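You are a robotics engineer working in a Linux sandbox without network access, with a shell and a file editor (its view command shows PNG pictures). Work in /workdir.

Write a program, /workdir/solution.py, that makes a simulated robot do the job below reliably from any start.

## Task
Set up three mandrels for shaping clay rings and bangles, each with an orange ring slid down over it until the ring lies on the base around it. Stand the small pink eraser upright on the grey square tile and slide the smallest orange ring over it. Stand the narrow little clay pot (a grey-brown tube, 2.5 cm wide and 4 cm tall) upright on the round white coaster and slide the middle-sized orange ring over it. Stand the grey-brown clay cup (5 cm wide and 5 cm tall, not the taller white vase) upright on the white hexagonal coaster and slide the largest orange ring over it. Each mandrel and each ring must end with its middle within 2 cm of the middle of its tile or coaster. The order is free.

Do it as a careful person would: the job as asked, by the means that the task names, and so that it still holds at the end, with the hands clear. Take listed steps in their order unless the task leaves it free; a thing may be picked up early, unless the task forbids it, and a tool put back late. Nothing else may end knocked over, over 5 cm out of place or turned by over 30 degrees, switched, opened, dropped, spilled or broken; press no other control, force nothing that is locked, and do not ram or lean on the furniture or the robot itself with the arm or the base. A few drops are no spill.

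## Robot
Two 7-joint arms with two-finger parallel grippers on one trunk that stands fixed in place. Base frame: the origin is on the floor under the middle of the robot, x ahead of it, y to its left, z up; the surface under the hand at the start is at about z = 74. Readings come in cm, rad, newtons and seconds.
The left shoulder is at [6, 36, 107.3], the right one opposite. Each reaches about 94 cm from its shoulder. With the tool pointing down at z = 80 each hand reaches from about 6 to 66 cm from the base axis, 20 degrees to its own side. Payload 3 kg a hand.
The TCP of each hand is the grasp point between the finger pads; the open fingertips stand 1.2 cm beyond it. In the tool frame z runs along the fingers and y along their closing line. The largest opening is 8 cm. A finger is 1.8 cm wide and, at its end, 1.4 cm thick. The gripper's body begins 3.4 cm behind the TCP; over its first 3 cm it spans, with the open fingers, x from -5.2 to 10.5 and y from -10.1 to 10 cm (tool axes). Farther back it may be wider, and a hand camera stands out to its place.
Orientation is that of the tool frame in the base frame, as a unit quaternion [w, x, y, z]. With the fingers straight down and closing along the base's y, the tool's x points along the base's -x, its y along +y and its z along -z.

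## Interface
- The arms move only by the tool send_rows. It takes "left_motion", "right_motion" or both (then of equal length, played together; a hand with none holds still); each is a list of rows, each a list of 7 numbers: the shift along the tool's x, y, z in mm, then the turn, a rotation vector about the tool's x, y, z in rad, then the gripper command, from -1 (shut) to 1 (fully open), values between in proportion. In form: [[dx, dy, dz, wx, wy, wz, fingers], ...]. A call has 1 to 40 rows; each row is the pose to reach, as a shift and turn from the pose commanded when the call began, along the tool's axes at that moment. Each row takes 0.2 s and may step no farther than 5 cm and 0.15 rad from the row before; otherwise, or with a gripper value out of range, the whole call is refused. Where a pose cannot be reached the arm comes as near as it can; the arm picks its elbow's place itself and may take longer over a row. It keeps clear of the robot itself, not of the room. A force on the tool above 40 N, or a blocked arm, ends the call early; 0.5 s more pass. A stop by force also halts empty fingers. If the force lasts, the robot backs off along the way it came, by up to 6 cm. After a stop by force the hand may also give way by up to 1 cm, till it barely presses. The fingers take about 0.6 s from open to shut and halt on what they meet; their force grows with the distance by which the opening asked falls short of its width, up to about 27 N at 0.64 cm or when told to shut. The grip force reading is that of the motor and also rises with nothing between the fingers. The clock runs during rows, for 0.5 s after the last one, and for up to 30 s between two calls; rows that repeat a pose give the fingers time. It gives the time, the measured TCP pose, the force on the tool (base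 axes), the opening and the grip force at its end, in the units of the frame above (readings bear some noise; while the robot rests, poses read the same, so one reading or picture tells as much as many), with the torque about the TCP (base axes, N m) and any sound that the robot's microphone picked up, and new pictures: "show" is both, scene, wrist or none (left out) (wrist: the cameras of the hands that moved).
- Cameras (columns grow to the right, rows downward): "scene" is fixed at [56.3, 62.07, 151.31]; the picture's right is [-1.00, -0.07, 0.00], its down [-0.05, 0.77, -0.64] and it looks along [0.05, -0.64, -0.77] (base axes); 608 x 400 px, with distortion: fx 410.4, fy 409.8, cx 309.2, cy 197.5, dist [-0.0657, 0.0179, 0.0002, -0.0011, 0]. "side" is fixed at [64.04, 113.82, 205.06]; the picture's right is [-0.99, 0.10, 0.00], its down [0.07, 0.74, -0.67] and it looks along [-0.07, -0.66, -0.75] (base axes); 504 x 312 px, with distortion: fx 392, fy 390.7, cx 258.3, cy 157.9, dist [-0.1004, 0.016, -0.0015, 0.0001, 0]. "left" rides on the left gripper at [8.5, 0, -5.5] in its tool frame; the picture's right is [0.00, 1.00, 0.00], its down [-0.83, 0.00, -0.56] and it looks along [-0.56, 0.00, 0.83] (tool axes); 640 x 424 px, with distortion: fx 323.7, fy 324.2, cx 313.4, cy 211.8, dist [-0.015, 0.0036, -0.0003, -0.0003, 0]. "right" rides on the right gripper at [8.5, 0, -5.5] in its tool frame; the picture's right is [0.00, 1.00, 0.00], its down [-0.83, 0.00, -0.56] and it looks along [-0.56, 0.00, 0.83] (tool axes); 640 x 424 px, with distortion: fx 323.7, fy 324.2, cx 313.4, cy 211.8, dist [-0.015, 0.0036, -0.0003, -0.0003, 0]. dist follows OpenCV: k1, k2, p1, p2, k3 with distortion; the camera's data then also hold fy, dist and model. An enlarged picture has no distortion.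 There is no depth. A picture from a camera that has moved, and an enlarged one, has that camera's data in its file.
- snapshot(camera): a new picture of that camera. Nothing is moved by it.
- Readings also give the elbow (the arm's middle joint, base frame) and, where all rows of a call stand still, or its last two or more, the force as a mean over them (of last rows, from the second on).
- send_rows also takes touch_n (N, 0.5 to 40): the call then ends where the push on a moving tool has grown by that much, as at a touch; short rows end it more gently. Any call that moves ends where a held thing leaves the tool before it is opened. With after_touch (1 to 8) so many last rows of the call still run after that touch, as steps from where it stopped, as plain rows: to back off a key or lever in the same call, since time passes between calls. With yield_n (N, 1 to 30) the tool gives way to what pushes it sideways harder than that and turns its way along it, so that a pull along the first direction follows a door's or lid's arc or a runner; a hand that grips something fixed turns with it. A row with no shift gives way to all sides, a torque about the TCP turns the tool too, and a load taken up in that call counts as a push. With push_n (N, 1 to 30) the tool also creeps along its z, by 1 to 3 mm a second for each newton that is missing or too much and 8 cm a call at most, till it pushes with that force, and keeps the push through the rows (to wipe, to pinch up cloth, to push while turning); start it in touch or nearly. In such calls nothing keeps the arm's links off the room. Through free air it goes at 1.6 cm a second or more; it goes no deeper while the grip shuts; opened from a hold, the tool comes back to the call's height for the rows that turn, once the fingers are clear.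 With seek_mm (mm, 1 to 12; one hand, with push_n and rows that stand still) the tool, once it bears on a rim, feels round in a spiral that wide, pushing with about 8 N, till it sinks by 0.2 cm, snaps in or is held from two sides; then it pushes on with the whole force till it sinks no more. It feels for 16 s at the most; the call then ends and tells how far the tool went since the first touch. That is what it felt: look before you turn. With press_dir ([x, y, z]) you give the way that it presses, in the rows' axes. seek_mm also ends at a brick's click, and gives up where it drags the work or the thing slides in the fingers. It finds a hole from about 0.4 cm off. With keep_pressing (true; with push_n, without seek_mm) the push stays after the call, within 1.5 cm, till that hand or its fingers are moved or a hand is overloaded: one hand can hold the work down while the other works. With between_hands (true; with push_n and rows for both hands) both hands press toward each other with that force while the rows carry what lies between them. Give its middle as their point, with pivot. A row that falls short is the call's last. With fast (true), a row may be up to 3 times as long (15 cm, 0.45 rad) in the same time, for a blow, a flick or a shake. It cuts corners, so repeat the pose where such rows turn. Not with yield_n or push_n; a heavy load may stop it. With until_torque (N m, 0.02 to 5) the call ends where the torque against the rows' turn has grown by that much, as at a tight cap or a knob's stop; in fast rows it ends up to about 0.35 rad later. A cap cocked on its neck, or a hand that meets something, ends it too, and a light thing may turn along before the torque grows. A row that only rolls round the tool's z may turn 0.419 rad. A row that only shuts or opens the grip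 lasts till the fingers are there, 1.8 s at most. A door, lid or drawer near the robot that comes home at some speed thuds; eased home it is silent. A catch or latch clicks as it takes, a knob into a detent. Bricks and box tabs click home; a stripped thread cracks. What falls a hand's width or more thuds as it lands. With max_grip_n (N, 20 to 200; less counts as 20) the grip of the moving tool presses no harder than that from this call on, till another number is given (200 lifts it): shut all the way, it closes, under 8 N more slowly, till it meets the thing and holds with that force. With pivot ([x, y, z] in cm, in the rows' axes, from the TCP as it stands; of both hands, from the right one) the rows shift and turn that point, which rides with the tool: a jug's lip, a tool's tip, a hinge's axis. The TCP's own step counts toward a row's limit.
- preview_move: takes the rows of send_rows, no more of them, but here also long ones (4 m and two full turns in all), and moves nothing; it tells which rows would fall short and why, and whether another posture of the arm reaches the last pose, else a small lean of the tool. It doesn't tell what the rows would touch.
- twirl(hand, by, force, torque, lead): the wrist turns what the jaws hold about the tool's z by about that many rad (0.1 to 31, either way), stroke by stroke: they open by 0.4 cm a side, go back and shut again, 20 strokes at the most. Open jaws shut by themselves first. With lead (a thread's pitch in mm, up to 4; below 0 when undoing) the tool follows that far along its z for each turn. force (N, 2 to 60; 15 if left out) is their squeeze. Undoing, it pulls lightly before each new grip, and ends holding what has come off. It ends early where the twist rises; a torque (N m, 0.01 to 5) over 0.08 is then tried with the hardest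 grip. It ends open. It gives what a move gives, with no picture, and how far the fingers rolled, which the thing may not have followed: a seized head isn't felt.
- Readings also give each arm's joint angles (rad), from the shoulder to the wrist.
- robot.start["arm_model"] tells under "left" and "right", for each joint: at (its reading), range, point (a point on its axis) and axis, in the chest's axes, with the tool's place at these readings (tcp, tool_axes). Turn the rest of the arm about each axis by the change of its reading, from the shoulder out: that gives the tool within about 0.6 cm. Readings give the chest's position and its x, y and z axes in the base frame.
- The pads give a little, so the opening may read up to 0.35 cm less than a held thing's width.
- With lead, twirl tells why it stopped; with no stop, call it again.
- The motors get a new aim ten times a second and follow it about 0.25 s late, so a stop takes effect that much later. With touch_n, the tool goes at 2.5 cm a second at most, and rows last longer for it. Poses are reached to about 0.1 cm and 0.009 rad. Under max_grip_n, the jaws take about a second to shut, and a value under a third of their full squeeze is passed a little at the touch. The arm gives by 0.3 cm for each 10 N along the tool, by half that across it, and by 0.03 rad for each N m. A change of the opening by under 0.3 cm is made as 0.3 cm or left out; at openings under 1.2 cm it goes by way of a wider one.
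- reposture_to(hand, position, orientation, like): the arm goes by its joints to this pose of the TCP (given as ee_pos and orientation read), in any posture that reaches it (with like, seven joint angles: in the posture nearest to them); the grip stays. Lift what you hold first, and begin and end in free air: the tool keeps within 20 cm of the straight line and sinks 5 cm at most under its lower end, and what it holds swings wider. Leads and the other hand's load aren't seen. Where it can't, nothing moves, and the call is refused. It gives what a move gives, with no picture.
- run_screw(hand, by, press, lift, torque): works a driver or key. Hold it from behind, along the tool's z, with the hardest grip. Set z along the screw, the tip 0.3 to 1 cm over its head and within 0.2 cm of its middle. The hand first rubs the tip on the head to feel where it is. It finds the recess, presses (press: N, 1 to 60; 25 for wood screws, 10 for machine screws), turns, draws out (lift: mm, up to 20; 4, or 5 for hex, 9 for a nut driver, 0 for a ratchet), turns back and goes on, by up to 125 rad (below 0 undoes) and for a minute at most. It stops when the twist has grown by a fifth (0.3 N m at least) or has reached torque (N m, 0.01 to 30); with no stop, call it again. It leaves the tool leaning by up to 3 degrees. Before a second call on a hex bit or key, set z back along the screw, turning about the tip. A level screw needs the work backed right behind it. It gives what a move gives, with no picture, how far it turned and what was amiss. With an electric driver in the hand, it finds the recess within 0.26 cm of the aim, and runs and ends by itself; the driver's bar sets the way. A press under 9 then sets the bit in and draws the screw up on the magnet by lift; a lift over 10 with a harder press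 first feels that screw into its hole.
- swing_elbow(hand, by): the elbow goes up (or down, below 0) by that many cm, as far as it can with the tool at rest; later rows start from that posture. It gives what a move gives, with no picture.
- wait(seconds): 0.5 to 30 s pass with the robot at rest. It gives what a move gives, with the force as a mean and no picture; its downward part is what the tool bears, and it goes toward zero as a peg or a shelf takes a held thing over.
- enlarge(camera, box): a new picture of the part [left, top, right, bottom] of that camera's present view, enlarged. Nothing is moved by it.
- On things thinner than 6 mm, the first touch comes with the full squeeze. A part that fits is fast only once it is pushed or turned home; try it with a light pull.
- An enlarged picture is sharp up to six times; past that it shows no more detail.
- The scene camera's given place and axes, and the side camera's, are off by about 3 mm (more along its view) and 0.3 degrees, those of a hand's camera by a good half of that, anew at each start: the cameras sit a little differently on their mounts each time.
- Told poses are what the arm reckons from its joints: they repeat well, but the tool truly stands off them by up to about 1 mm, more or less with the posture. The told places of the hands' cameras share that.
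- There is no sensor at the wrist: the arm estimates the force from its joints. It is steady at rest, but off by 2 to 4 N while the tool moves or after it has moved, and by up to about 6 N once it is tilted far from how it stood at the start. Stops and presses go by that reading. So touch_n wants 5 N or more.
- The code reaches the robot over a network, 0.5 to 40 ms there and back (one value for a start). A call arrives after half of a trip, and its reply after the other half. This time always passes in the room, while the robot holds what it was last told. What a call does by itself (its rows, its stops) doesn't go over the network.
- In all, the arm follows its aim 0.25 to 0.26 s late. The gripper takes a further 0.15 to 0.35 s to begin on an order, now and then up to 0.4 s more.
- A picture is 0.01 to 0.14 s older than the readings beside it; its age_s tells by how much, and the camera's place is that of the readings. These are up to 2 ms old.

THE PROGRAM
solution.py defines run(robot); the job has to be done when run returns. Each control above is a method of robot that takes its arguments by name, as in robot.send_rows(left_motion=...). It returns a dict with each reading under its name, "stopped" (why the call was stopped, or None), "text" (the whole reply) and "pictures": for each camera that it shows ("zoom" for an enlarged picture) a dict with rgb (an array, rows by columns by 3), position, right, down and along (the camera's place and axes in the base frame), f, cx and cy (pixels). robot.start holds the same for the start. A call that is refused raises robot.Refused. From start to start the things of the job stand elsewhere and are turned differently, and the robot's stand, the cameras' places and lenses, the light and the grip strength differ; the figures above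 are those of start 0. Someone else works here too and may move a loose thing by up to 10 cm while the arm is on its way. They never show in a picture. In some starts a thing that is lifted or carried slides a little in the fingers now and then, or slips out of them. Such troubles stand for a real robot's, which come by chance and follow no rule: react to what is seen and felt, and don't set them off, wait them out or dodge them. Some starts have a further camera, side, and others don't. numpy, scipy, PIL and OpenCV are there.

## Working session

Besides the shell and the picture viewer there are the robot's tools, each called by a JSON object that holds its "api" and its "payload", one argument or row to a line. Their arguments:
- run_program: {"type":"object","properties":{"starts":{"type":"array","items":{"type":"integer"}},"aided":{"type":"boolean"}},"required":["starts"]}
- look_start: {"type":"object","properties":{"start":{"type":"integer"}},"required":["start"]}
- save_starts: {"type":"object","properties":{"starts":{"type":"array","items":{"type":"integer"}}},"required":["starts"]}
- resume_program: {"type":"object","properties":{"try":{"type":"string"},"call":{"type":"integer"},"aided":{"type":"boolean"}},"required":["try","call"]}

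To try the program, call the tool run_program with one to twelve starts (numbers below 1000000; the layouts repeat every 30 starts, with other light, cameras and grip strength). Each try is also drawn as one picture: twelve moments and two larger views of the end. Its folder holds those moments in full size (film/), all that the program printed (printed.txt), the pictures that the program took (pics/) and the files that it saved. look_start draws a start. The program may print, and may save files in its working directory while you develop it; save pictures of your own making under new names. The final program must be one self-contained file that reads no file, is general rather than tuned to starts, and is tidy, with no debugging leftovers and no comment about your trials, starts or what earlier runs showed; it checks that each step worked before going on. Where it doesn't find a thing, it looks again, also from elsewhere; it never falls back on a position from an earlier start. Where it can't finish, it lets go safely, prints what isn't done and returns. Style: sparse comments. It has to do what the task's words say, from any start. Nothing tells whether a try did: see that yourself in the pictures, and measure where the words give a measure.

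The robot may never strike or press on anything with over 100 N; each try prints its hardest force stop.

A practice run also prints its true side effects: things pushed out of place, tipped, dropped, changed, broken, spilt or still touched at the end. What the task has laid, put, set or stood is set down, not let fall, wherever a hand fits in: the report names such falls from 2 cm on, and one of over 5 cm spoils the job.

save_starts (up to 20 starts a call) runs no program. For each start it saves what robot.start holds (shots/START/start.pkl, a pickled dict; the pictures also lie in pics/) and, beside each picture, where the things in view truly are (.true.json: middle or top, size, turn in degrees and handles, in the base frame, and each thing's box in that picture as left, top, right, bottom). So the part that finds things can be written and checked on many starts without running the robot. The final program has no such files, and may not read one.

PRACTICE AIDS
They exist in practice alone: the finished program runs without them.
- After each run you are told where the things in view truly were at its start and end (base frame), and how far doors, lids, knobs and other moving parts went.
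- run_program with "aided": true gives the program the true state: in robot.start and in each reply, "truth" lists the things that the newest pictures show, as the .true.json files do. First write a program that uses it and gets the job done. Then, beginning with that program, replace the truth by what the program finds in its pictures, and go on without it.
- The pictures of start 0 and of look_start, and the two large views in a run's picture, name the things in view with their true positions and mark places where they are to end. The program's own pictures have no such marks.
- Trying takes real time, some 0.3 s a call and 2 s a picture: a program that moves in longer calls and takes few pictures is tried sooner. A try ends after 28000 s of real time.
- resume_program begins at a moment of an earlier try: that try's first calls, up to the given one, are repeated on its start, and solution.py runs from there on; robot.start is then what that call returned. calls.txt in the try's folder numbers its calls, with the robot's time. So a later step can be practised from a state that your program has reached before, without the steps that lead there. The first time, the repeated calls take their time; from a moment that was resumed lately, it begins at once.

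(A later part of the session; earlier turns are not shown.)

```bash
cd /workdir; cat dev/src/e*.py
```

```text
@dataclass
class Route:
    """The way out from a grasp or a set-down: low, lifted, moved aside, and high enough to look."""
    hand: str
    poses: np.ndarray
    cost: float

    def moved(self, shift):
        return replace(self, poses=shifted(self.poses, shift))


@dataclass
class Goal:
    """Where a thing is to go: round a mandrel, off the middle of a base, or to a spot on the bench."""
    base: str = None
    mandrel: str = None
    spot: np.ndarray = field(default_factory=lambda: np.zeros(2))
    axes: np.ndarray = field(default_factory=lambda: np.eye(3))

    def point(self, things):
        if not self.base:
            return np.append(self.spot, TABLE)
        return np.append(things[self.mandrel or self.base].centre[:2] + self.spot, things[self.base].top)

    def tilt(self, load):
        """The hand's tilt that comes nearest to standing or laying the load as is wanted."""
        tilts = np.arange(-38, 58, 0.5)
        leans = np.arccos(np.clip((tool_axes(grid([0], [0], [0], [0], tilts)) @ load.axis)[:, 2], -1, 1))
        return tilts[np.argmin(abs(leans - np.arccos(self.axes[2, 2])) + abs(tilts) / 1000)]


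@dataclass
class Plan:
    name: str
    grasp: Route
    goal: Goal
    cost: float


def opening(load):
    return min(load.span(1) + 1.7, 8.0)


def in_hand(thing, pose):
    return thing.relative(pose[:3], tool_axes(pose))


def grasp_poses(thing, yaws, tilt):
    """Near the top of a thing that stands; one that lies is taken across its head, or end to end."""
    poses = grid([0], [0], [0], yaws, [tilt])
    load = in_hand(thing, poses[0])
    if thing.upright:
        offset = UP * (thing.rise - thing.kind.grip_depth)
    elif abs(load.axis[1]) < 0.7:
        offset = thing.axis * (thing.kind.height / 2 - 1.1)
    else:
        offset = UP * (thing.rise - 0.8)
    poses = shifted(poses, thing.centre + offset - tool_axes(poses) @ PAD)
    spheres = fingers(opening(load))
    lowest = (to_base(poses[0], spheres[:, :3])[:, 2] - spheres[:, 3]).min()
    return shifted(poses, max(thing.foot + 0.3 - lowest, 0) * UP)


def held(name, tilt):
    thing = standing(name, (0, 0))
    return in_hand(thing, grasp_poses(thing, [0], tilt)[0])


def cheapest(options):
    return min(options, key=lambda option: option.cost)


class Planner:
    EASY, TOO_RISKY, AWKWARD = 14.0, 120.0, 200.0
    TILTS = (-34, -30, -24, -17, -9, 0, 12, 24, 34)
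    STEEP_TILTS = (-38, -31, -20, 0, 24, 42, 50, 57)

    def __init__(self, room, body, things, failed):
        self.room, self.body, self.things, self.failed = room, body, things, failed

    def clear_of(self, *left_out):
        self.room.furnish(thing for name, thing in self.things.items() if name not in left_out)

    @staticmethod
    def yaws(hand):
        return -SIDE[hand] * np.arange(-90.0, 225, 10)

    def distrust(self, hand, poses):
        """A cost for poses like those at which something went wrong."""
        return sum(15 * np.exp(-(((poses - pose) / [4, 4, 6, 30, 20]) ** 2).sum(-1)) for other, pose in self.failed if other == hand)

    def burden(self, strain, wrists):
        gaps = self.room.gap(wrists).min((1, 2)) - WRIST_RADIUS
        return strain.max(1) + 30 * np.exp(-gaps / 0.7)

    def routes(self, hand, lows, load, lift, look):
        """The safest route for each low pose, with the load given in the tool frame."""
        away = camera_side(lows[:, 3]) * np.where(lows[:, 4:] > 0, -1, 1)
        aside = np.array([0.0, 3, 5.5])[:, None, None]
        shifts = [0 * aside * UP, (0 * aside + lift) * UP, lift * UP + aside * (away + 0.35 * UP), (lift + look) * UP + aside * away]
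        low, lifted, moved, high = (shifted(lows, shift) for shift in shifts)
        samples = np.concatenate([between(low, lifted, 2 + int(lift)), between(lifted, moved, 4)[..., 1:, :],
                                  between(moved, shifted(moved, 12 * UP), 7)[..., 1:, :]], -2)
        costs = 0.2 * aside[..., 0] + 0.6 * (lows[:, 4] / 20) ** 2
        for spheres, weight, scale in ((fingers(opening(load), load), 12, 0.3), (HAND_SHAPE[hand], 20, 0.45)):
            gaps = self.room.gap(to_base(samples, spheres[:, :3])) - spheres[:, 3]
            risks = weight * np.exp(np.minimum(-gaps.min(-1) / scale, 6))
            costs = costs + 0.5 * risks[..., :-5].max(-1) + 0.7 * risks[..., -6:].max(-1) + (gaps < 0).sum((-1, -2))
        spheres = np.vstack([fingers(opening(load)), HAND_SHAPE[hand]])
        over_table = (to_base(lows, spheres[:, :3])[..., 2] - spheres[:, 3]).min(-1) - TABLE
        costs = costs + 10 * np.exp(np.minimum(-over_table / 0.15, 5))
        best = costs.argmin(0), np.arange(len(lows))
        poses = np.stack([low[best], lifted[best], moved[best], high[best]], 1)
        approach = np.concatenate([shifted(poses[:, 3:], [[[0, 0, 12], [0, 0, 6]]]), poses[:, [3, 2, 1, 0, 0]]], 1)
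        across = np.maximum(-SIDE[hand] * lows[:, 1] - 8, 0)
        costs = costs[best] + self.burden(*self.body.arms[hand].reach(approach)) + (across / 8) ** 2
        costs += abs(lows[:, 3] + 40 * SIDE[hand]) / 300 + self.distrust(hand, lows)
        return [Route(hand, *pair) for pair in zip(poses, costs)]

    def grasps(self, hand, thing):
        """The best route for each way in which the thing can sit in the hand."""
        self.clear_of(thing.name)
        if thing.upright:
            choices = itertools.product([self.yaws(hand)], self.TILTS)
        else:
            yaws = np.degrees(np.arctan2(thing.axis[1], thing.axis[0])) + np.arange(-450, 451, 90)
            choices = itertools.product(yaws[abs(yaws + 65 * SIDE[hand]) < 160, None], self.STEEP_TILTS)
        for yaws, tilt in choices:
            lows = grasp_poses(thing, yaws, tilt)
            yield cheapest(self.routes(hand, lows, in_hand(thing, lows[0]), 0.5, 6.5))

    def low_poses(self, load, goal, yaws, tilt):
        """Poses that set the load down at the goal, and how far it must fall for the hand to miss the mandrel."""
        lows = grid([0], [0], [0], yaws, [tilt])
        axes = tool_axes(lows)
        lows = shifted(lows, goal.point(self.things) + load.carried(0, axes[0]).rise * UP - axes @ load.centre)
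        fall, spheres = 0.0, to_base(lows[0], LEFT_HAND[:, :3])
        while goal.mandrel and (self.things[goal.mandrel].distance(spheres + fall * UP) - LEFT_HAND[:, 3]).min() < 0.3:
            fall += 0.1
        return shifted(lows, fall * UP), fall

    def set_downs(self, hand, load, goal, tilt):
        self.clear_of(load.name, goal.base, goal.mandrel)
        lows, fall = self.low_poses(load, goal, self.yaws(hand), tilt)
        lift, look = (KINDS[goal.mandrel].height + 0.6 - fall, 3.0) if goal.mandrel else (1.0, 3.5)
        leans = np.degrees(np.arccos(np.clip(tool_axes(lows) @ load.axis @ goal.axes[:, 2], -1, 1)))
        hides_base = bool(goal.base) and tilt > 40
        extras = 2 * fall ** 2 + (leans / (3 if goal.mandrel else 6)) ** 2 + 25 * hides_base
        near = leans < leans.min() + 12
        return [replace(route, cost=route.cost + extra) for route, extra in zip(self.routes(hand, lows[near], load, lift, look), extras[near])]

    def best_set_down(self, hand, load, goal):
        tilts = np.unique(np.clip(goal.tilt(load) + np.array([-8, -4, 0, 4, 8]), -42, 62))
        return cheapest(route for tilt in tilts for route in self.set_downs(hand, load, goal, tilt))

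    def transfer(self, thing, goal):
        """The grasp from which the thing is brought to the goal most safely, and the cost of both ends."""
        best = Plan(thing.name, None, goal, self.TOO_RISKY)
        for grasp in sorted((grasp for hand in HANDS for grasp in self.grasps(hand, thing)), key=lambda route: route.cost):
            if grasp.cost < best.cost:
                load = in_hand(thing, grasp.poses[0])
                cost = grasp.cost + cheapest(self.set_downs(grasp.hand, load, goal, goal.tilt(load))).cost
                best = cheapest([best, Plan(thing.name, grasp, goal, cost)])
        return best

    def plan(self, name, goal):
        """How to bring a thing to its goal, by way of a free spot if that is safer."""
        thing = self.things[name]
        best = self.transfer(thing, goal)
        for stop in self.stops(name, not thing.upright) if best.cost > self.EASY else []:
            if best.cost > self.EASY and (stop.apart(thing) > 3 or stop.axis @ thing.axis < 0.8):
                first = self.transfer(thing, Goal(spot=stop.centre[:2], axes=stop.axes))
                if first.cost + 4 < best.cost:
                    best = cheapest([best, replace(first, cost=first.cost + 4 + self.transfer(stop, goal).cost)])
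        return best

    def stops(self, name, also_lying):
        spot = self.free_spot(name).spot
        return [standing(name, spot)] + [lying(name, spot, TABLE, turn) for turn in np.radians([180, 135, 225, 90, 270]) if also_lying]

    def refuge(self, hand, load):
        """A goal and a route to be rid of the load, upright if the grasp allows it."""
        goals = [Goal(spot=stop.centre[:2], axes=stop.axes) for stop in self.stops(load.name, True)]
        return min(((goal, self.best_set_down(hand, load, goal)) for goal in goals), key=lambda pair: pair[1].cost - 30 * pair[0].axes[2, 2])

    def supposing(self, things):
        return Planner(self.room, self.body, {**self.things, **{thing.name: thing for thing in things}}, self.failed)

    def mandrel_goal(self, base, mandrel, ring):
        """Off the middle of the base where that leaves the hand more room to bring the ring."""
        slack = {'tile': 1.1, 'round': 1.0, 'hex': 0.4}[base]
        goals, costs = [], []
        for spot in np.vstack([[0, 0], slack * camera_side(np.arange(0.0, 360, 45))[:, :2]]):
            goals.append(Goal(base, spot=spot))
            point = goals[-1].point(self.things)
            after = self.supposing([standing(mandrel, point, point[2])])
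            costs.append(min(cheapest(after.set_downs(hand, held(ring, tilt), Goal(base, mandrel), tilt)).cost
                             for hand in HANDS for tilt in (-30, -17, 0, 24)) + spot @ spot)
            if costs[0] < 2.5:
                break
        return goals[np.argmin(costs)]

    def free_spot(self, name):
        """A bare, roomy place on the bench that both hands reach."""
        self.clear_of(name)
        spots = self.room.cells[:, :, 2]
        space = np.minimum(self.room.field[:, :, 2], self.room.distance_to(~self.room.bare) + 1.5)
        worth = (np.minimum(space - KINDS[name].radius, 3) + 0.3 * np.minimum(self.room.field[:, :, 16], 14)
                 - np.linalg.norm(spots[..., :2] - [min(self.room.edge - 22, 52), 0], axis=-1) ** 2 / 200)
        return Goal(spot=spots.reshape(-1, 3)[worth.argmax(), :2])

    def outlook(self, hands, spot, offset, turn, load):
        """The hand and the pose from which a camera best looks down on a spot, with the hand turned by about so much."""
        self.room.furnish([])
        options = []
        for hand in hands:
            poses = shifted(grid((0, -6), [0], TABLE + np.array([11, 16, 23]), self.yaws(hand)[::3], (0, 22)), np.append(spot[:2] + offset, 0))
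            spheres = np.vstack([fingers(8.0, load), HAND_SHAPE[hand]])
            strain, wrists = self.body.arms[hand].reach(poses[:, None])
            gaps = np.minimum((self.room.gap(to_base(poses, spheres[:, :3])) - spheres[:, 3]).min(1),
                              self.room.gap(wrists[:, -1]).min(1) - WRIST_RADIUS)
            eyes = to_base(poses, self.body.mount[hand][None])[:, 0]
            sight = self.room.gap(between(np.append(spot[:2], TABLE + 3), eyes, 30)).min(1)
            slant = np.linalg.norm(eyes[:, :2] - spot[:2] - offset, axis=1) / (eyes[:, 2] - TABLE)
            change = abs(abs(poses - self.body.pose(hand)) - [0, 0, 0, turn, 0]) @ [0.05, 0.05, 0, 0.02, 0]
            costs = (np.exp(np.minimum(5 - 2 * gaps, 8)) + 10 * np.exp(-sight) + strain[:, -1] + 3 * slant + 0.3 * poses[:, 2]
                     + change + self.distrust(hand, poses) + (max(-SIDE[hand] * spot[1] - 8, 0) / 8) ** 2)
            options.append((costs.min(), hand, poses[costs.argmin()]))
        return min(options, key=lambda option: option[0])[1:]

    def awkwardness(self, hand, paths, twist=1.0):
        return self.burden(*self.body.arms[hand].follow(self.body.joints(hand), paths, twist))

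    def way(self, hand, onward, width, load):
        """A path to the first of these poses, round or over all that is in the way, and low when the hand carries."""
        self.clear_of()
        start, goal = self.body.pose(hand), onward[0]
        spots = np.vstack([grid(self.room.edge - np.array([8, 16, 26, 36]), range(-30, 41, 10)), (start + goal)[:2] / 2])
        turns = [*between(start, goal, 3)[:, 3:], *between(start, goal, 3)[:, 3:] * [1, 0]]
        vias = np.unique([[*spot, max(start[2], goal[2]), *turn] for spot in spots for turn in turns], axis=0)
        paths = np.concatenate([between(start, vias, 24), between(vias, goal, 24)[:, 1:]], 1)
        spheres = np.vstack([fingers(width, load), HAND_SHAPE[hand]])
        wrists = self.body.arms[hand].follow(self.body.joints(hand), paths)[1]
        points = np.concatenate([to_base(paths, spheres[:, :3]), wrists], 2)
        radii = np.append(spheres[:, 3], [WRIST_RADIUS] * 2)
        back = np.maximum(radii + 1 - self.room.to_wall(points), 0).max(-1)
        paths[..., 0] -= back
        points[..., 0] -= back[..., None]
        short = np.full(back.shape, -np.inf)
        for radius in np.unique(radii):
            some = points[:, :, radii == radius]
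            floor = np.maximum(self.room.floor(radius + 1.5), TABLE + radius + 2.4)
            short = np.maximum(short, (floor[self.room.index(some)[:2]] - some[..., 2]).max(-1))
        need = paths[..., 2] + (short if load else np.maximum(short + 1.5, 0))
        need[:, [0, -1]] = np.maximum(need[:, [0, -1]], [start[2], goal[2]])
        steps = np.linalg.norm(np.diff(paths, axis=1, prepend=paths[:, :1]) * [1, 1, 0, 0.15, 0.2], axis=-1)
        along = steps.cumsum(1)
        paths[..., 2] = (need[:, None] - 0.8 * np.maximum(abs(along[:, None] - along[..., None]) - 2, 0)).max(-1)
        whole = np.concatenate([paths, np.tile(onward, (len(paths), 1, 1))], 1)
        awkward = np.array([self.awkwardness(hand, whole, twist) for twist in (0.35, 0.8)])
        costs = (steps * (1 + (paths[..., 2] - TABLE) * (0.3 if load else 0.02))).sum(1) + abs(np.diff(paths[..., 2])).sum(1)
        costs += 20 * np.maximum(radii + 1 - self.room.to_shoulders(points), 0).max(-1).sum(1)
        best = (costs + 25 * np.log1p(awkward / 8).sum(0)).argmin()
        path = paths[best]
        return np.vstack([shifted(start, (path[0, 2] - start[2]) * UP), path, shifted(goal, (path[-1, 2] - goal[2]) * UP), goal]), awkward[:, best].min()
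```

```bash
cd /workdir; cat dev/src/a*.py dev/src/c*.py
```

```text
"""Stand three mandrels on their bases and slide an orange ring down over each.

Lengths are in cm. A pose is [x, y, z, yaw, tilt] in the base frame, angles in degrees: the jaws
close along a level line, and a positive tilt raises the side that carries the hand camera.
"""
import contextlib
import itertools
from dataclasses import dataclass, field, replace

import cv2
import numpy as np
from scipy import ndimage, optimize
from scipy.spatial.transform import Rotation

TABLE = 74.0
BENCH_DEPTH = 44.0
WALL_GAP = 5.0
SHOULDER = (6.0, 36.0)
UP = np.array([0.0, 0.0, 1.0])
PAD = np.array([0.0, 0.0, 0.35])
TINT = np.array([[1, 0, 0], [-1, -1, 0.15], [0, 1, 0]])
HANDS = ('left', 'right')
SIDE = {'left': 1, 'right': -1}


@dataclass(frozen=True)
class Kind:
    """Profile: (radius, level) up the outside. Tint: redness, blueness and lightness, less the bench's."""
    label: str
    profile: tuple
    tint: tuple
    contrast: float
    bore: float = 0.0
    grip_depth: float = 0.0
    corners: int = 0

    @property
    def radius(self):
        return max(self.profile)[0]

    @property
    def height(self):
        return self.profile[-1][1]


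PINK, ORANGE, CLAY = (0.28, -0.06, -0.01), (0.31, -0.22, -0.03), (0, 0.025, -0.05)
GREY, WHITE = (-0.01, 0.02, 0), (-0.08, 0.12, 0.05)
KINDS = {
    'large': Kind('largest ring', ((3.08, 0), (3.24, 1.8), (3.24, 2)), ORANGE, 0.68, 2.96, 0.25),
    'middle': Kind('middle-sized ring', ((2.3, 0), (2.43, 1.8), (2.43, 2)), ORANGE, 0.68, 2.18, 0.5),
    'small': Kind('smallest ring', ((1.57, 0), (1.72, 1.8), (1.72, 2)), ORANGE, 0.68, 1.47, 0.5),
    'cup': Kind('clay cup', ((2.2, 0), (2.42, 4.8), (2.3, 5.0)), CLAY, 0.55, 1.9, 1.3),
    'pot': Kind('clay pot', ((1.11, 0), (1.18, 0.2), (1.2, 3.8), (1.05, 3.95)), CLAY, 0.62, 0.9, 1.1),
    'eraser': Kind('pink eraser', ((0.8, 0), (0.86, 0.6), (0.86, 1.6), (0.65, 2.15), (0.33, 2.4)), PINK, 0.62, 0, 0.85),
    'hex': Kind('hexagonal coaster', ((3.65, 0), (3.8, 0.56), (3.67, 0.7)), WHITE, 0.66, corners=6),
    'round': Kind('round coaster', ((3.52, 0), (3.8, 0.58), (3.7, 0.7)), WHITE, 0.66),
    'tile': Kind('square tile', ((4.45, 0), (4.75, 0.45), (4.62, 0.7)), GREY, 0.47, corners=4),
}
SETS = (('tile', 'eraser', 'small'), ('round', 'pot', 'middle'), ('hex', 'cup', 'large'))
BASES, MANDRELS, RINGS = zip(*SETS)


class Trouble(Exception):
    """A step went wrong in a way that planning again may mend, after a look round the spot if one is given."""

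    def __init__(self, what, spot=None):
        super().__init__(what)
        self.spot = spot


@dataclass(eq=False)
class Thing:
    name: str
    centre: np.ndarray
    axes: np.ndarray = field(default_factory=lambda: np.eye(3))

    @property
    def axis(self):
        return self.axes[:, 2]

    @property
    def kind(self):
        return KINDS[self.name]

    @property
    def upright(self):
        return self.axis[2] > 0.97

    def span(self, dimension):
        """Extent along x, y or z."""
        along = min(abs(self.axis[dimension]), 1.0)
        return along * self.kind.height + np.sqrt(1 - along ** 2) * 2 * self.kind.radius

    @property
    def rise(self):
        return self.span(2) / 2

    @property
    def top(self):
        return self.centre[2] + self.rise

    @property
    def foot(self):
        return self.centre[2] - self.rise

    def apart(self, other):
        return np.linalg.norm(self.centre[:2] - other.centre[:2])

    def distance(self, points):
        local = (points - self.centre) @ self.axes
        across, over = np.hypot(local[..., 0], local[..., 1]), abs(local[..., 2]) - self.kind.height / 2
        out = across - self.kind.radius
        if self.name in RINGS:
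            out = np.maximum(out, self.kind.bore - across)
        return np.hypot(np.maximum(out, 0), np.maximum(over, 0)) + np.minimum(np.maximum(out, over), 0)

    def circle(self, radius, level, count=32):
        """The corners of a loop round the axis, at a level over the foot."""
        angle = np.linspace(0, 2 * np.pi, self.kind.corners or count, endpoint=False)
        local = np.column_stack([radius * np.cos(angle), radius * np.sin(angle), 0 * angle + level - self.kind.height / 2])
        return self.centre + local @ self.axes.T

    def carried(self, origin, axes):
        return Thing(self.name, origin + axes @ self.centre, axes @ self.axes)

    def relative(self, origin, axes):
        return Thing(self.name, (self.centre - origin) @ axes, axes.T @ self.axes)


def turning(vector):
    return Rotation.from_rotvec(vector).as_matrix()


def standing(name, spot, floor=TABLE, turn=0.0):
    return Thing(name, np.array([spot[0], spot[1], floor + KINDS[name].height / 2]), turning(turn * UP))


def lying(name, spot, floor=TABLE, turn=0.0):
    return Thing(name, np.array([spot[0], spot[1], floor + KINDS[name].radius]), turning(turn * UP) @ turning([0, np.pi / 2, 0]))


def unit(vector):
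    return vector / (np.linalg.norm(vector, axis=-1, keepdims=True) + 1e-9)


def camera_side(yaw):
    yaw = np.radians(yaw)
    return np.stack([-np.cos(yaw), -np.sin(yaw), np.zeros_like(yaw)], -1)


def tool_axes(poses):
    side, tilt = camera_side(poses[..., 3]), np.radians(poses[..., 4:])
    x, z = side * np.cos(tilt) + UP * np.sin(tilt), side * np.sin(tilt) - UP * np.cos(tilt)
    return np.stack([x, np.cross(z, x), z], -1)


def to_base(poses, points):
    return poses[..., None, :3] + points @ np.swapaxes(tool_axes(poses), -1, -2)


def shifted(poses, shift):
    poses = poses + np.zeros(np.shape(shift)[:-1] + (5,))
    poses[..., :3] += shift
    return poses


def between(first, last, count):
    return np.linspace(*np.broadcast_arrays(first, last), count, axis=-2)


def grid(*axes):
    return np.array(list(itertools.product(*axes)), float)


class Carton:
    """The open cardboard box. Its flaps overhang the bench, and are given a wide berth on their outer sides."""
    name = 'carton'
    SIZE = np.array([12.1, 6.8, 12.4])
    FLAP = 6.75
    FLAPS = (((0, 1, 0), 78), ((0, -1, 0), 26), ((-1, 0, 0), 22), ((1, 0, 0), 48))

    def __init__(self, x, y, turn):
        origin, turned = np.array([x, y, TABLE]), turning(turn * UP)
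        self.slabs, self.points = [(origin + self.SIZE * UP / 2, turned, self.SIZE * [1, 1, 0.5])], []
        for out, angle in self.FLAPS:
            out, across, angle = np.array(out), np.cross(out, UP), np.radians(angle)
            along = out * np.sin(angle) + UP * np.cos(angle)
            middle = origin + turned @ (out * (self.SIZE - 0.15) + UP * (self.SIZE[2] - 0.3 * abs(out[0])) + along * self.FLAP / 2)
            axes = turned @ np.column_stack([along, across, np.cross(along, across)])
            half = np.array([self.FLAP / 2, abs(across) @ self.SIZE - 0.15, 1.1])
            self.slabs.append((middle + 0.7 * axes[:, 2], axes, half))
            self.points.extend(middle + grid(np.linspace(-0.9, 0.9, 4), np.linspace(-0.95, 0.95, 8), [0]) * half @ axes.T)

    def distance(self, points):
        return np.min([np.linalg.norm(np.maximum(abs((points - middle) @ axes) - half, 0), axis=-1)
                       for middle, axes, half in self.slabs], 0)

    def hide_in(self, view):
        for middle, axes, half in self.slabs:
            view.hide(middle + grid(*[(-1, 1)] * 3) * half @ axes.T)


def find_carton(points):
    """Matches the flaps to the high stereo points."""
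    corner, cell, shape = np.array([20, -70, TABLE + 8]), 0.5, (160, 280, 28)
    cells = np.rint((points - corner) / cell).astype(int)
    solid = np.zeros(shape, bool)
    solid[tuple(cells[((cells >= 0) & (cells < shape)).all(1)].T)] = True
    near = np.exp(-(ndimage.distance_transform_edt(~solid) * cell / 0.8) ** 2).astype(np.float32)
    model, best, place = np.array(Carton(0, 0, 0).points), 0.0, None
    for turn in np.radians(range(0, 360, 4)):
        offsets = np.rint((model @ turning(-turn * UP) - corner * UP) / cell).astype(int)
        match = sum(np.roll(near[..., z], (-x, -y), (0, 1)) for x, y, z in offsets) / len(offsets)
        if match.max() > best:
            best, place = match.max(), np.append(corner[:2] + cell * np.argwhere(match == match.max())[0], turn)

    def worth(trials):
        flaps = model @ turning(-trials[:, 2:] * UP) + (trials * [1, 1, 0])[:, None]
        return ndimage.map_coordinates(near, ((flaps - corner) / cell).T, order=1).sum(0)

    return Carton(*climb(worth, place, np.diag([0.1, 0.1, 0.001]), [0] * 3)[0]) if best > 0.4 else None


class Room:
    """Distance fields to the clutter, the wall and the things of the job."""
    CELL = 0.5
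    SHAPE = (128, 256, 60)

    def __init__(self, edge, stereo, points, carton, things):
        self.edge = edge
        self.corner = np.array([edge - 56, -64, TABLE], np.float32)
        self.cells = self.corner + self.CELL * np.moveaxis(np.indices(self.SHAPE, np.float32), 0, -1)
        agree, through = stereo.votes(points)
        sure = (points[:, 2] < TABLE + 7) | (agree > 2 + through)
        points = points[sure & (points[:, 0] > edge - BENCH_DEPTH) & (points[:, 0] < edge - 1.5)]
        if carton:
            points = points[carton.distance(points) > np.where(points[:, 2] > TABLE + 7, 3.0, 0.5)]
        count = np.zeros(self.SHAPE, np.float32)
        np.add.at(count, self.index(points), 1)
        density = ndimage.uniform_filter(count, 3)
        # Low clutter is the median height of a column; tall things may overhang what is seen under them.
        above = ndimage.uniform_filter(count[..., 9::-1].cumsum(-1)[..., ::-1], (3, 3, 1))
        low = (above > 0.5 * above[..., :1]) & (above > 3)
        self.bare = low[..., 0] & ~low[..., 1] & self.wooden(stereo.views)
        low[..., :2] = low[..., 2:3]
        tall = (count > 0) & (density > 0.5)
        tall[..., :8] = False
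        solid = np.maximum.accumulate(tall[..., ::-1], -1)[..., ::-1]
        hidden = solid & ~tall
        agree, through = stereo.votes(self.cells[hidden])
        solid[hidden] = through < 2 + agree
        solid[..., :4] = solid[..., 4:5]
        solid = ndimage.binary_opening(solid, np.ones((2, 2, 2)))
        solid[..., :10] |= low
        solid |= tall
        for thing in things:
            near = self.around(thing, 14)
            solid[near] &= thing.distance(self.cells[near]) > 1.3
        # Broad, flat clutter may carry thin parts that stereo misses.
        flat = ndimage.binary_opening(solid[..., 2] & ~solid[..., 5], np.ones((3, 3)))
        suspect = ndimage.binary_dilation(flat, iterations=3)[..., None] & (self.cells[..., 2] <= TABLE + 4)
        self.clutter = np.minimum(self.distance_to(solid), self.distance_to(suspect) + 0.7)
        if carton:
            self.clutter = np.minimum(self.clutter, [carton.distance(layer) for layer in self.cells], dtype=np.float32)
        self.field = self.clutter

    def distance_to(self, solid):
        return ndimage.distance_transform_edt(~solid, self.CELL).astype(np.float32) if solid.any() else np.full(solid.shape, 99, np.float32)

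    def wooden(self, views):
        votes = 0
        for view in views:
            log, free = (view.from_above(image, TABLE, self.corner, self.SHAPE, self.CELL) for image in (view.log, view.free))
            votes = votes + free * np.where((abs(log @ TINT - view.wood) < [0.07, 0.09, 0.07]).all(-1), 1, -1)
        return ndimage.median_filter(votes, 3) > 0

    def index(self, points):
        cells = np.rint((points - self.corner) / self.CELL).astype(np.int32)
        return tuple(np.clip(cells[..., axis], 0, size - 1) for axis, size in enumerate(self.SHAPE))

    def around(self, thing, cells):
        return tuple(slice(max(middle - cells, 0), middle + cells) for middle in self.index(thing.centre))

    def furnish(self, things):
        self.field = self.clutter.copy()
        for thing in things:
            near = self.around(thing, 26)
            lenience = 0.6 if thing.name in BASES else 0.0
            self.field[near] = np.minimum(self.field[near], thing.distance(self.cells[near]) + lenience)

    def gap(self, points):
        cells = np.moveaxis((points - self.corner) / self.CELL, -1, 0)
        gap = ndimage.map_coordinates(self.field, cells, order=1, mode='nearest')
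        return np.minimum(np.minimum(gap, self.to_wall(points)), self.to_shoulders(points))

    @staticmethod
    def to_shoulders(points):
        return np.hypot(points[..., 0] - SHOULDER[0], abs(points[..., 1]) - SHOULDER[1]) - 12.5

    def to_wall(self, points):
        return self.edge + WALL_GAP - 0.3 - points[..., 0]

    def floor(self, reach):
        """For each column, the height from which up all is at least this far from anything."""
        blocked = self.field < reach
        top = self.SHAPE[2] - blocked[..., ::-1].argmax(-1)
        return TABLE + np.maximum(blocked.any(-1) * top * self.CELL, reach)
```

```bash
cd /workdir; cat dev/src/d*.py
```

```text
# The left hand as spheres (x, y, z, radius) in the tool frame; the right one is its mirror image.
LEFT_HAND = np.vstack([
    grid((-1.3, 0, 1.3), np.linspace(-9.6, 9.6, 15), [-3.9], [0.5]),
    grid([0], np.linspace(-7.9, 7.9, 11), (-5.6, -7.3, -8.8), [2.2]),
    grid((-1, 1), (-1, 1), [-9.8], [2.2]),
    grid((-4.7, -3.5), (-1, 1), (-4.8, -6.3, -7.8), [0.5]),
    [(x, y, z, 0.5) for x, z in ((9.5, -5.3), (10.2, -6.5), (9, -7.4), (8.1, -6.1)) for y in (-0.8, 0.8)],
    [(x, 0, z, 0.5) for x, z in ((3.6, -9), (5, -8.3), (6.5, -7.5))],
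    [(3.9 * np.cos(angle), 3.9 * np.sin(angle), -11.5, 0.5) for angle in np.radians(range(0, 360, 24))],
    grid((-1.3, 1.3), (4.5, 6.6), [-13], [2.2]),
    [(0, y, z, 0.5) for y, z in ((-5, -11.9), (-6.5, -11.9), (-8, -11.9), (-9.5, -11.1), (-9.7, -9.6))],
    grid([0], [0], (-14, -17, -20, -23, -26), [4.4]),
])
HAND_SHAPE = {hand: LEFT_HAND * [1, side, 1, 1] for hand, side in SIDE.items()}
WRIST_RADIUS = 6.0


def fingers(width, load=None):
    outline = ((0.3, 0.9), (1.1, 0.9), (0.3, 0.2), (1.1, 0.2), (1.3, -0.5), (1.8, -1.3), (2.3, -2.1), (2.3, -3.0))
    points = [[x, side * (width / 2 + y), z] for x in (-0.6, 0.6) for side in (-1, 1) for y, z in outline]
    if load:
        for level in (0.3, load.kind.height - 0.3):
            points.extend(load.circle(load.kind.radius - 0.3, level, 10))
    return np.column_stack([points, np.full(len(points), 0.3)])


def upright_tilt(axis):
    """The hand's tilt at which an axis given in the tool frame points straight up."""
    return np.degrees(np.arctan2(axis[..., 0], -axis[..., 2]))


class Arm:
    """Predicts the joints along hand paths, by the least joint motion as the controller does."""

    def __init__(self, model, origin, axes):
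        self.zero, self.limits = np.array(model['at']), np.array(model['range'])
        self.pivots = origin + np.array(model['point']) @ axes
        self.hinges = unit(np.array(model['axis']) @ axes)
        self.tcp = origin + np.array(model['tcp']) @ axes
        self.tool = (np.array(model['tool_axes']) @ axes).T

    def forward(self, joints):
        turn, shift, pivots, hinges = np.tile(np.eye(3), (len(joints), 1, 1)), 0.0, [], []
        for pivot, hinge, angle in zip(self.pivots, self.hinges, (joints - self.zero).T):
            pivots.append(turn @ pivot + shift)
            hinges.append(turn @ hinge)
            turn = turn @ Rotation.from_rotvec(angle[:, None] * hinge).as_matrix()
            shift = pivots[-1] - turn @ pivot
        return turn @ self.tcp + shift, turn @ self.tool, np.stack(pivots, 1), np.stack(hinges, 1)

    def facing(self, spots):
        """Joints and poses with the elbow on top, the fingers down and the arm turned toward each spot."""
        offsets = spots[:, :2] - self.pivots[0, :2]
        joints = np.outer(np.arctan2(offsets[:, 1], offsets[:, 0]), [-1, 0, 0, 0, 0, 0, -1]) + [0, -0.1, 0, 2.1, 0, np.pi - 2, 0]
        return joints, np.pad(self.forward(joints)[0], ((0, 0), (0, 2)))

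    def reach(self, paths):
        """Strain and wrist places along paths that are approached in that posture."""
        joints, poses = self.facing(paths[:, 0])
        strain, wrists = self.follow(joints, np.concatenate([between(poses, paths[:, 0], 16), paths], 1))
        return strain[:, 16:], wrists[:, 16:]

    def step(self, joints, places, axes, freedom):
        place, tool, pivots, hinges = self.forward(joints)
        error = np.hstack([(places - place) / 30, np.cross(tool, axes, axis=1).sum(2) / 2])
        motion = np.concatenate([np.cross(hinges, place[:, None] - pivots) / 30, hinges], 2) * np.array(freedom)[:, None]
        change = motion @ np.linalg.solve(np.swapaxes(motion, 1, 2) @ motion + 1e-3 * np.eye(6), error[..., None])
        return joints + np.clip(change[..., 0], -0.5, 0.5)

    def untwisted(self, joints):
        """Joints with the upper arm turned back as far as a straight joint move keeps the hand in its place."""
        place, axes = self.forward(joints[None])[:2]
        best = joints
        for _ in range(12):
            turned = self.step(best + joints[2] / 12 * np.array([[1, 0, -1, 0, 0, 0, 0]]), place, axes, [1, 1, 0, 1, 1, 1, 1])
            if np.linalg.norm(self.forward((joints + turned) / 2)[0] - place) > 0.5 or abs(turned[0, 4]) > max(abs(best[4]), 1.2):
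                break
            best = turned[0]
        return best

    def unwinding(self, joints, place):
        """Joints that lift the hand to a place with a stiff wrist, and then lead to the plain posture."""
        lifted = joints[None]
        for _ in range(40):
            lifted = self.step(lifted, place, self.forward(lifted)[1], [1, 1, 0, 1, 0, 0, 0])
        return np.vstack([between(joints, lifted[0], 3)[1:], between(lifted[0], self.facing(place[None])[0][0], 4)[1:]])

    def follow(self, joints, paths, twist=0.3):
        """Strain, and the places of wrist and lower forearm, at each pose of each path."""
        track = [joints + np.zeros((len(paths), 1))]
        for poses in np.swapaxes(paths, 0, 1):
            track.append(self.step(track[-1], poses[:, :3], tool_axes(poses), [1, 1, twist, 1, 1, 1, 1]))
        joints = np.stack(track[1:], 1)
        place, _, pivots, _ = (part.reshape(paths.shape[:2] + part.shape[1:]) for part in self.forward(joints.reshape(-1, 7)))
        slack = np.minimum(joints - self.limits[:, 0], self.limits[:, 1] - joints)
        slack[..., 3] = np.minimum(slack[..., 3], (joints[..., 3] - 0.6) / 1.5)
        slack[..., 4] = (slack[..., 4] - 0.5) / 2
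        miss = np.linalg.norm(place - paths[..., :3], axis=-1)
        strain = 20 * np.exp(np.minimum(-slack / 0.1, 4)).sum(-1) + 20 * np.maximum(miss - 2, 0)
        return strain, pivots[:, :, 4:5] + np.array([[0], [0.25]]) * (pivots[:, :, 3:4] - pivots[:, :, 4:5])


@dataclass
class Shot:
    hand: str
    picture: dict
    origin: np.ndarray
    axes: np.ndarray
    width: float


class Body:
    """The robot's arms, grippers and hand cameras."""

    def __init__(self, robot):
        self.robot, self.state = robot, dict(robot.start)
        chest = np.array(self.state['chest position']), np.array(self.state['chest axes'])
        self.arms = {hand: Arm(self.state['arm_model'][hand], *chest) for hand in HANDS}
        self.yaw = dict.fromkeys(HANDS, 0.0)
        self.asked = dict.fromkeys(HANDS, 8.0)
        self.stuck = set()
        self.wood = dict.fromkeys(HANDS, np.zeros(3))
        self.mount = {hand: (self.state['pictures'][hand]['position'] - self.tool(hand)[0]) @ self.tool(hand)[1] for hand in HANDS}

    def tool(self, hand):
        turn = Rotation.from_quat(np.roll(self.state[hand + '_orientation'], -1))
        return np.array(self.state[hand + '_ee_pos']), turn.as_matrix()

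    def pose(self, hand):
        origin, axes = self.tool(hand)
        yaw = np.degrees(np.arctan2(-axes[0, 1], axes[1, 1]))
        return np.array([*origin, self.yaw[hand] + (yaw - self.yaw[hand] + 180) % 360 - 180, upright_tilt(axes[2])])

    def joints(self, hand):
        return np.array(self.state[hand + '_joint angles'])

    def width(self, hand):
        return self.state[hand + '_width']

    def rows(self, hand, poses):
        origin, axes = self.tool(hand)
        turns = Rotation.from_matrix(axes.T @ tool_axes(poses)).as_rotvec()
        return np.column_stack([(poses[:, :3] - origin) @ axes * 10, turns, np.full(len(poses), self.asked[hand] / 4 - 1)]).tolist()

    def send(self, paths, **guard):
        try:
            reply = self.robot.send_rows(**{hand + '_motion': self.rows(hand, poses) for hand, poses in paths.items()}, **guard)
        except self.robot.Refused as refusal:
            raise Trouble(f'a move was refused: {refusal}') from refusal
        self.state.update(reply)
        for hand, poses in paths.items():
            self.yaw[hand] = poses[np.linalg.norm(tool_axes(poses) - self.tool(hand)[1], axis=(1, 2)).argmin(), 3]
        return reply['stopped']

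    def move(self, paths, speed=3.5, free=False, **guard):
        """Follows a list of poses with each hand named, resting at sharp corners. False if it is stopped."""
        paths = {hand: np.vstack([self.pose(hand), path]) for hand, path in paths.items()}
        steps = np.array([np.diff(path, axis=0) for path in paths.values()])
        lengths = np.linalg.norm(steps[..., :3], axis=-1)
        times = np.maximum(lengths / speed, np.linalg.norm(steps[..., 3:], axis=-1) / 7).max(0) + 1e-3
        bends = (unit(steps[:, 1:, :3]) * unit(steps[:, :-1, :3])).sum(-1)
        rests = np.append(1.5 * ((bends < 0.6) & (lengths[:, :-1] > 0.8)).any(0), 1.0) + 1e-3
        clock = np.append(0, np.column_stack([times, rests]).cumsum())
        ticks = np.linspace(0, clock[-1], int(clock[-1]) + 2)[1:]
        for part in np.array_split(ticks, len(ticks) // (7 if free else 25) + 1):
            rows = {hand: np.column_stack([np.interp(part, clock, np.repeat(values, 2)[1:]) for values in path.T])
                    for hand, path in paths.items()}
            if self.send(rows, **guard):
                return False
            for hand, poses in rows.items():
                if np.linalg.norm(self.pose(hand)[:3] - poses[-1, :3]) > 0.8:
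                    self.stuck.add(hand)
                    raise Trouble(f'the {hand} arm fell short')
                if free and abs(self.joints(hand)[2]) > 0.4:
                    self.reposture(hand, self.arms[hand].untwisted(self.joints(hand)), *self.tool(hand))
        return True

    def reposture(self, hand, joints, origin, axes):
        orientation = np.roll(Rotation.from_matrix(axes).as_quat(), 1)
        with contextlib.suppress(self.robot.Refused):
            self.state.update(self.robot.reposture_to(hand=hand, position=origin.tolist(), orientation=orientation.tolist(), like=joints.tolist()))

    def unwind(self, hand, place):
        track = self.arms[hand].unwinding(self.joints(hand), place)
        for joints, origin, axes in zip(track, *self.arms[hand].forward(track)[:2]):
            self.reposture(hand, joints, origin, axes)
        self.yaw[hand] = 0.0
        self.stuck.discard(hand)

    def grip(self, hand, width):
        self.asked[hand] = width
        for _ in range(3):
            if not self.send({hand: np.tile(self.pose(hand), (3, 1))}):
                return

    def shoot(self, hand, picture=None):
        return Shot(hand, picture or self.robot.snapshot(camera=hand)['pictures'][hand], *self.tool(hand), self.width(hand))

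    def view(self, shot):
        view = View(shot.picture, shot.origin + shot.axes @ self.mount[shot.hand], self.wood[shot.hand])
        view.hide_fingers(shot.origin, shot.axes, shot.width)
        return view

    def calibrate(self, shots):
        """Learns a camera's colour cast and true place from pictures of the bench made with open jaws."""
        last, images = shots[-1], np.array([shot.picture['rgb'] for shot in shots])
        self.wood[last.hand] = np.median(np.log(images[:, :300:5, ::5] + 10.0) @ TINT, (0, 1, 2))
        mean = View({**last.picture, 'rgb': images.mean(0).astype(np.uint8)}, last.origin + last.axes @ self.mount[last.hand], 0)
        self.mount[last.hand] += pad_shift(mean, last.origin, last.axes, last.width) @ last.axes
```

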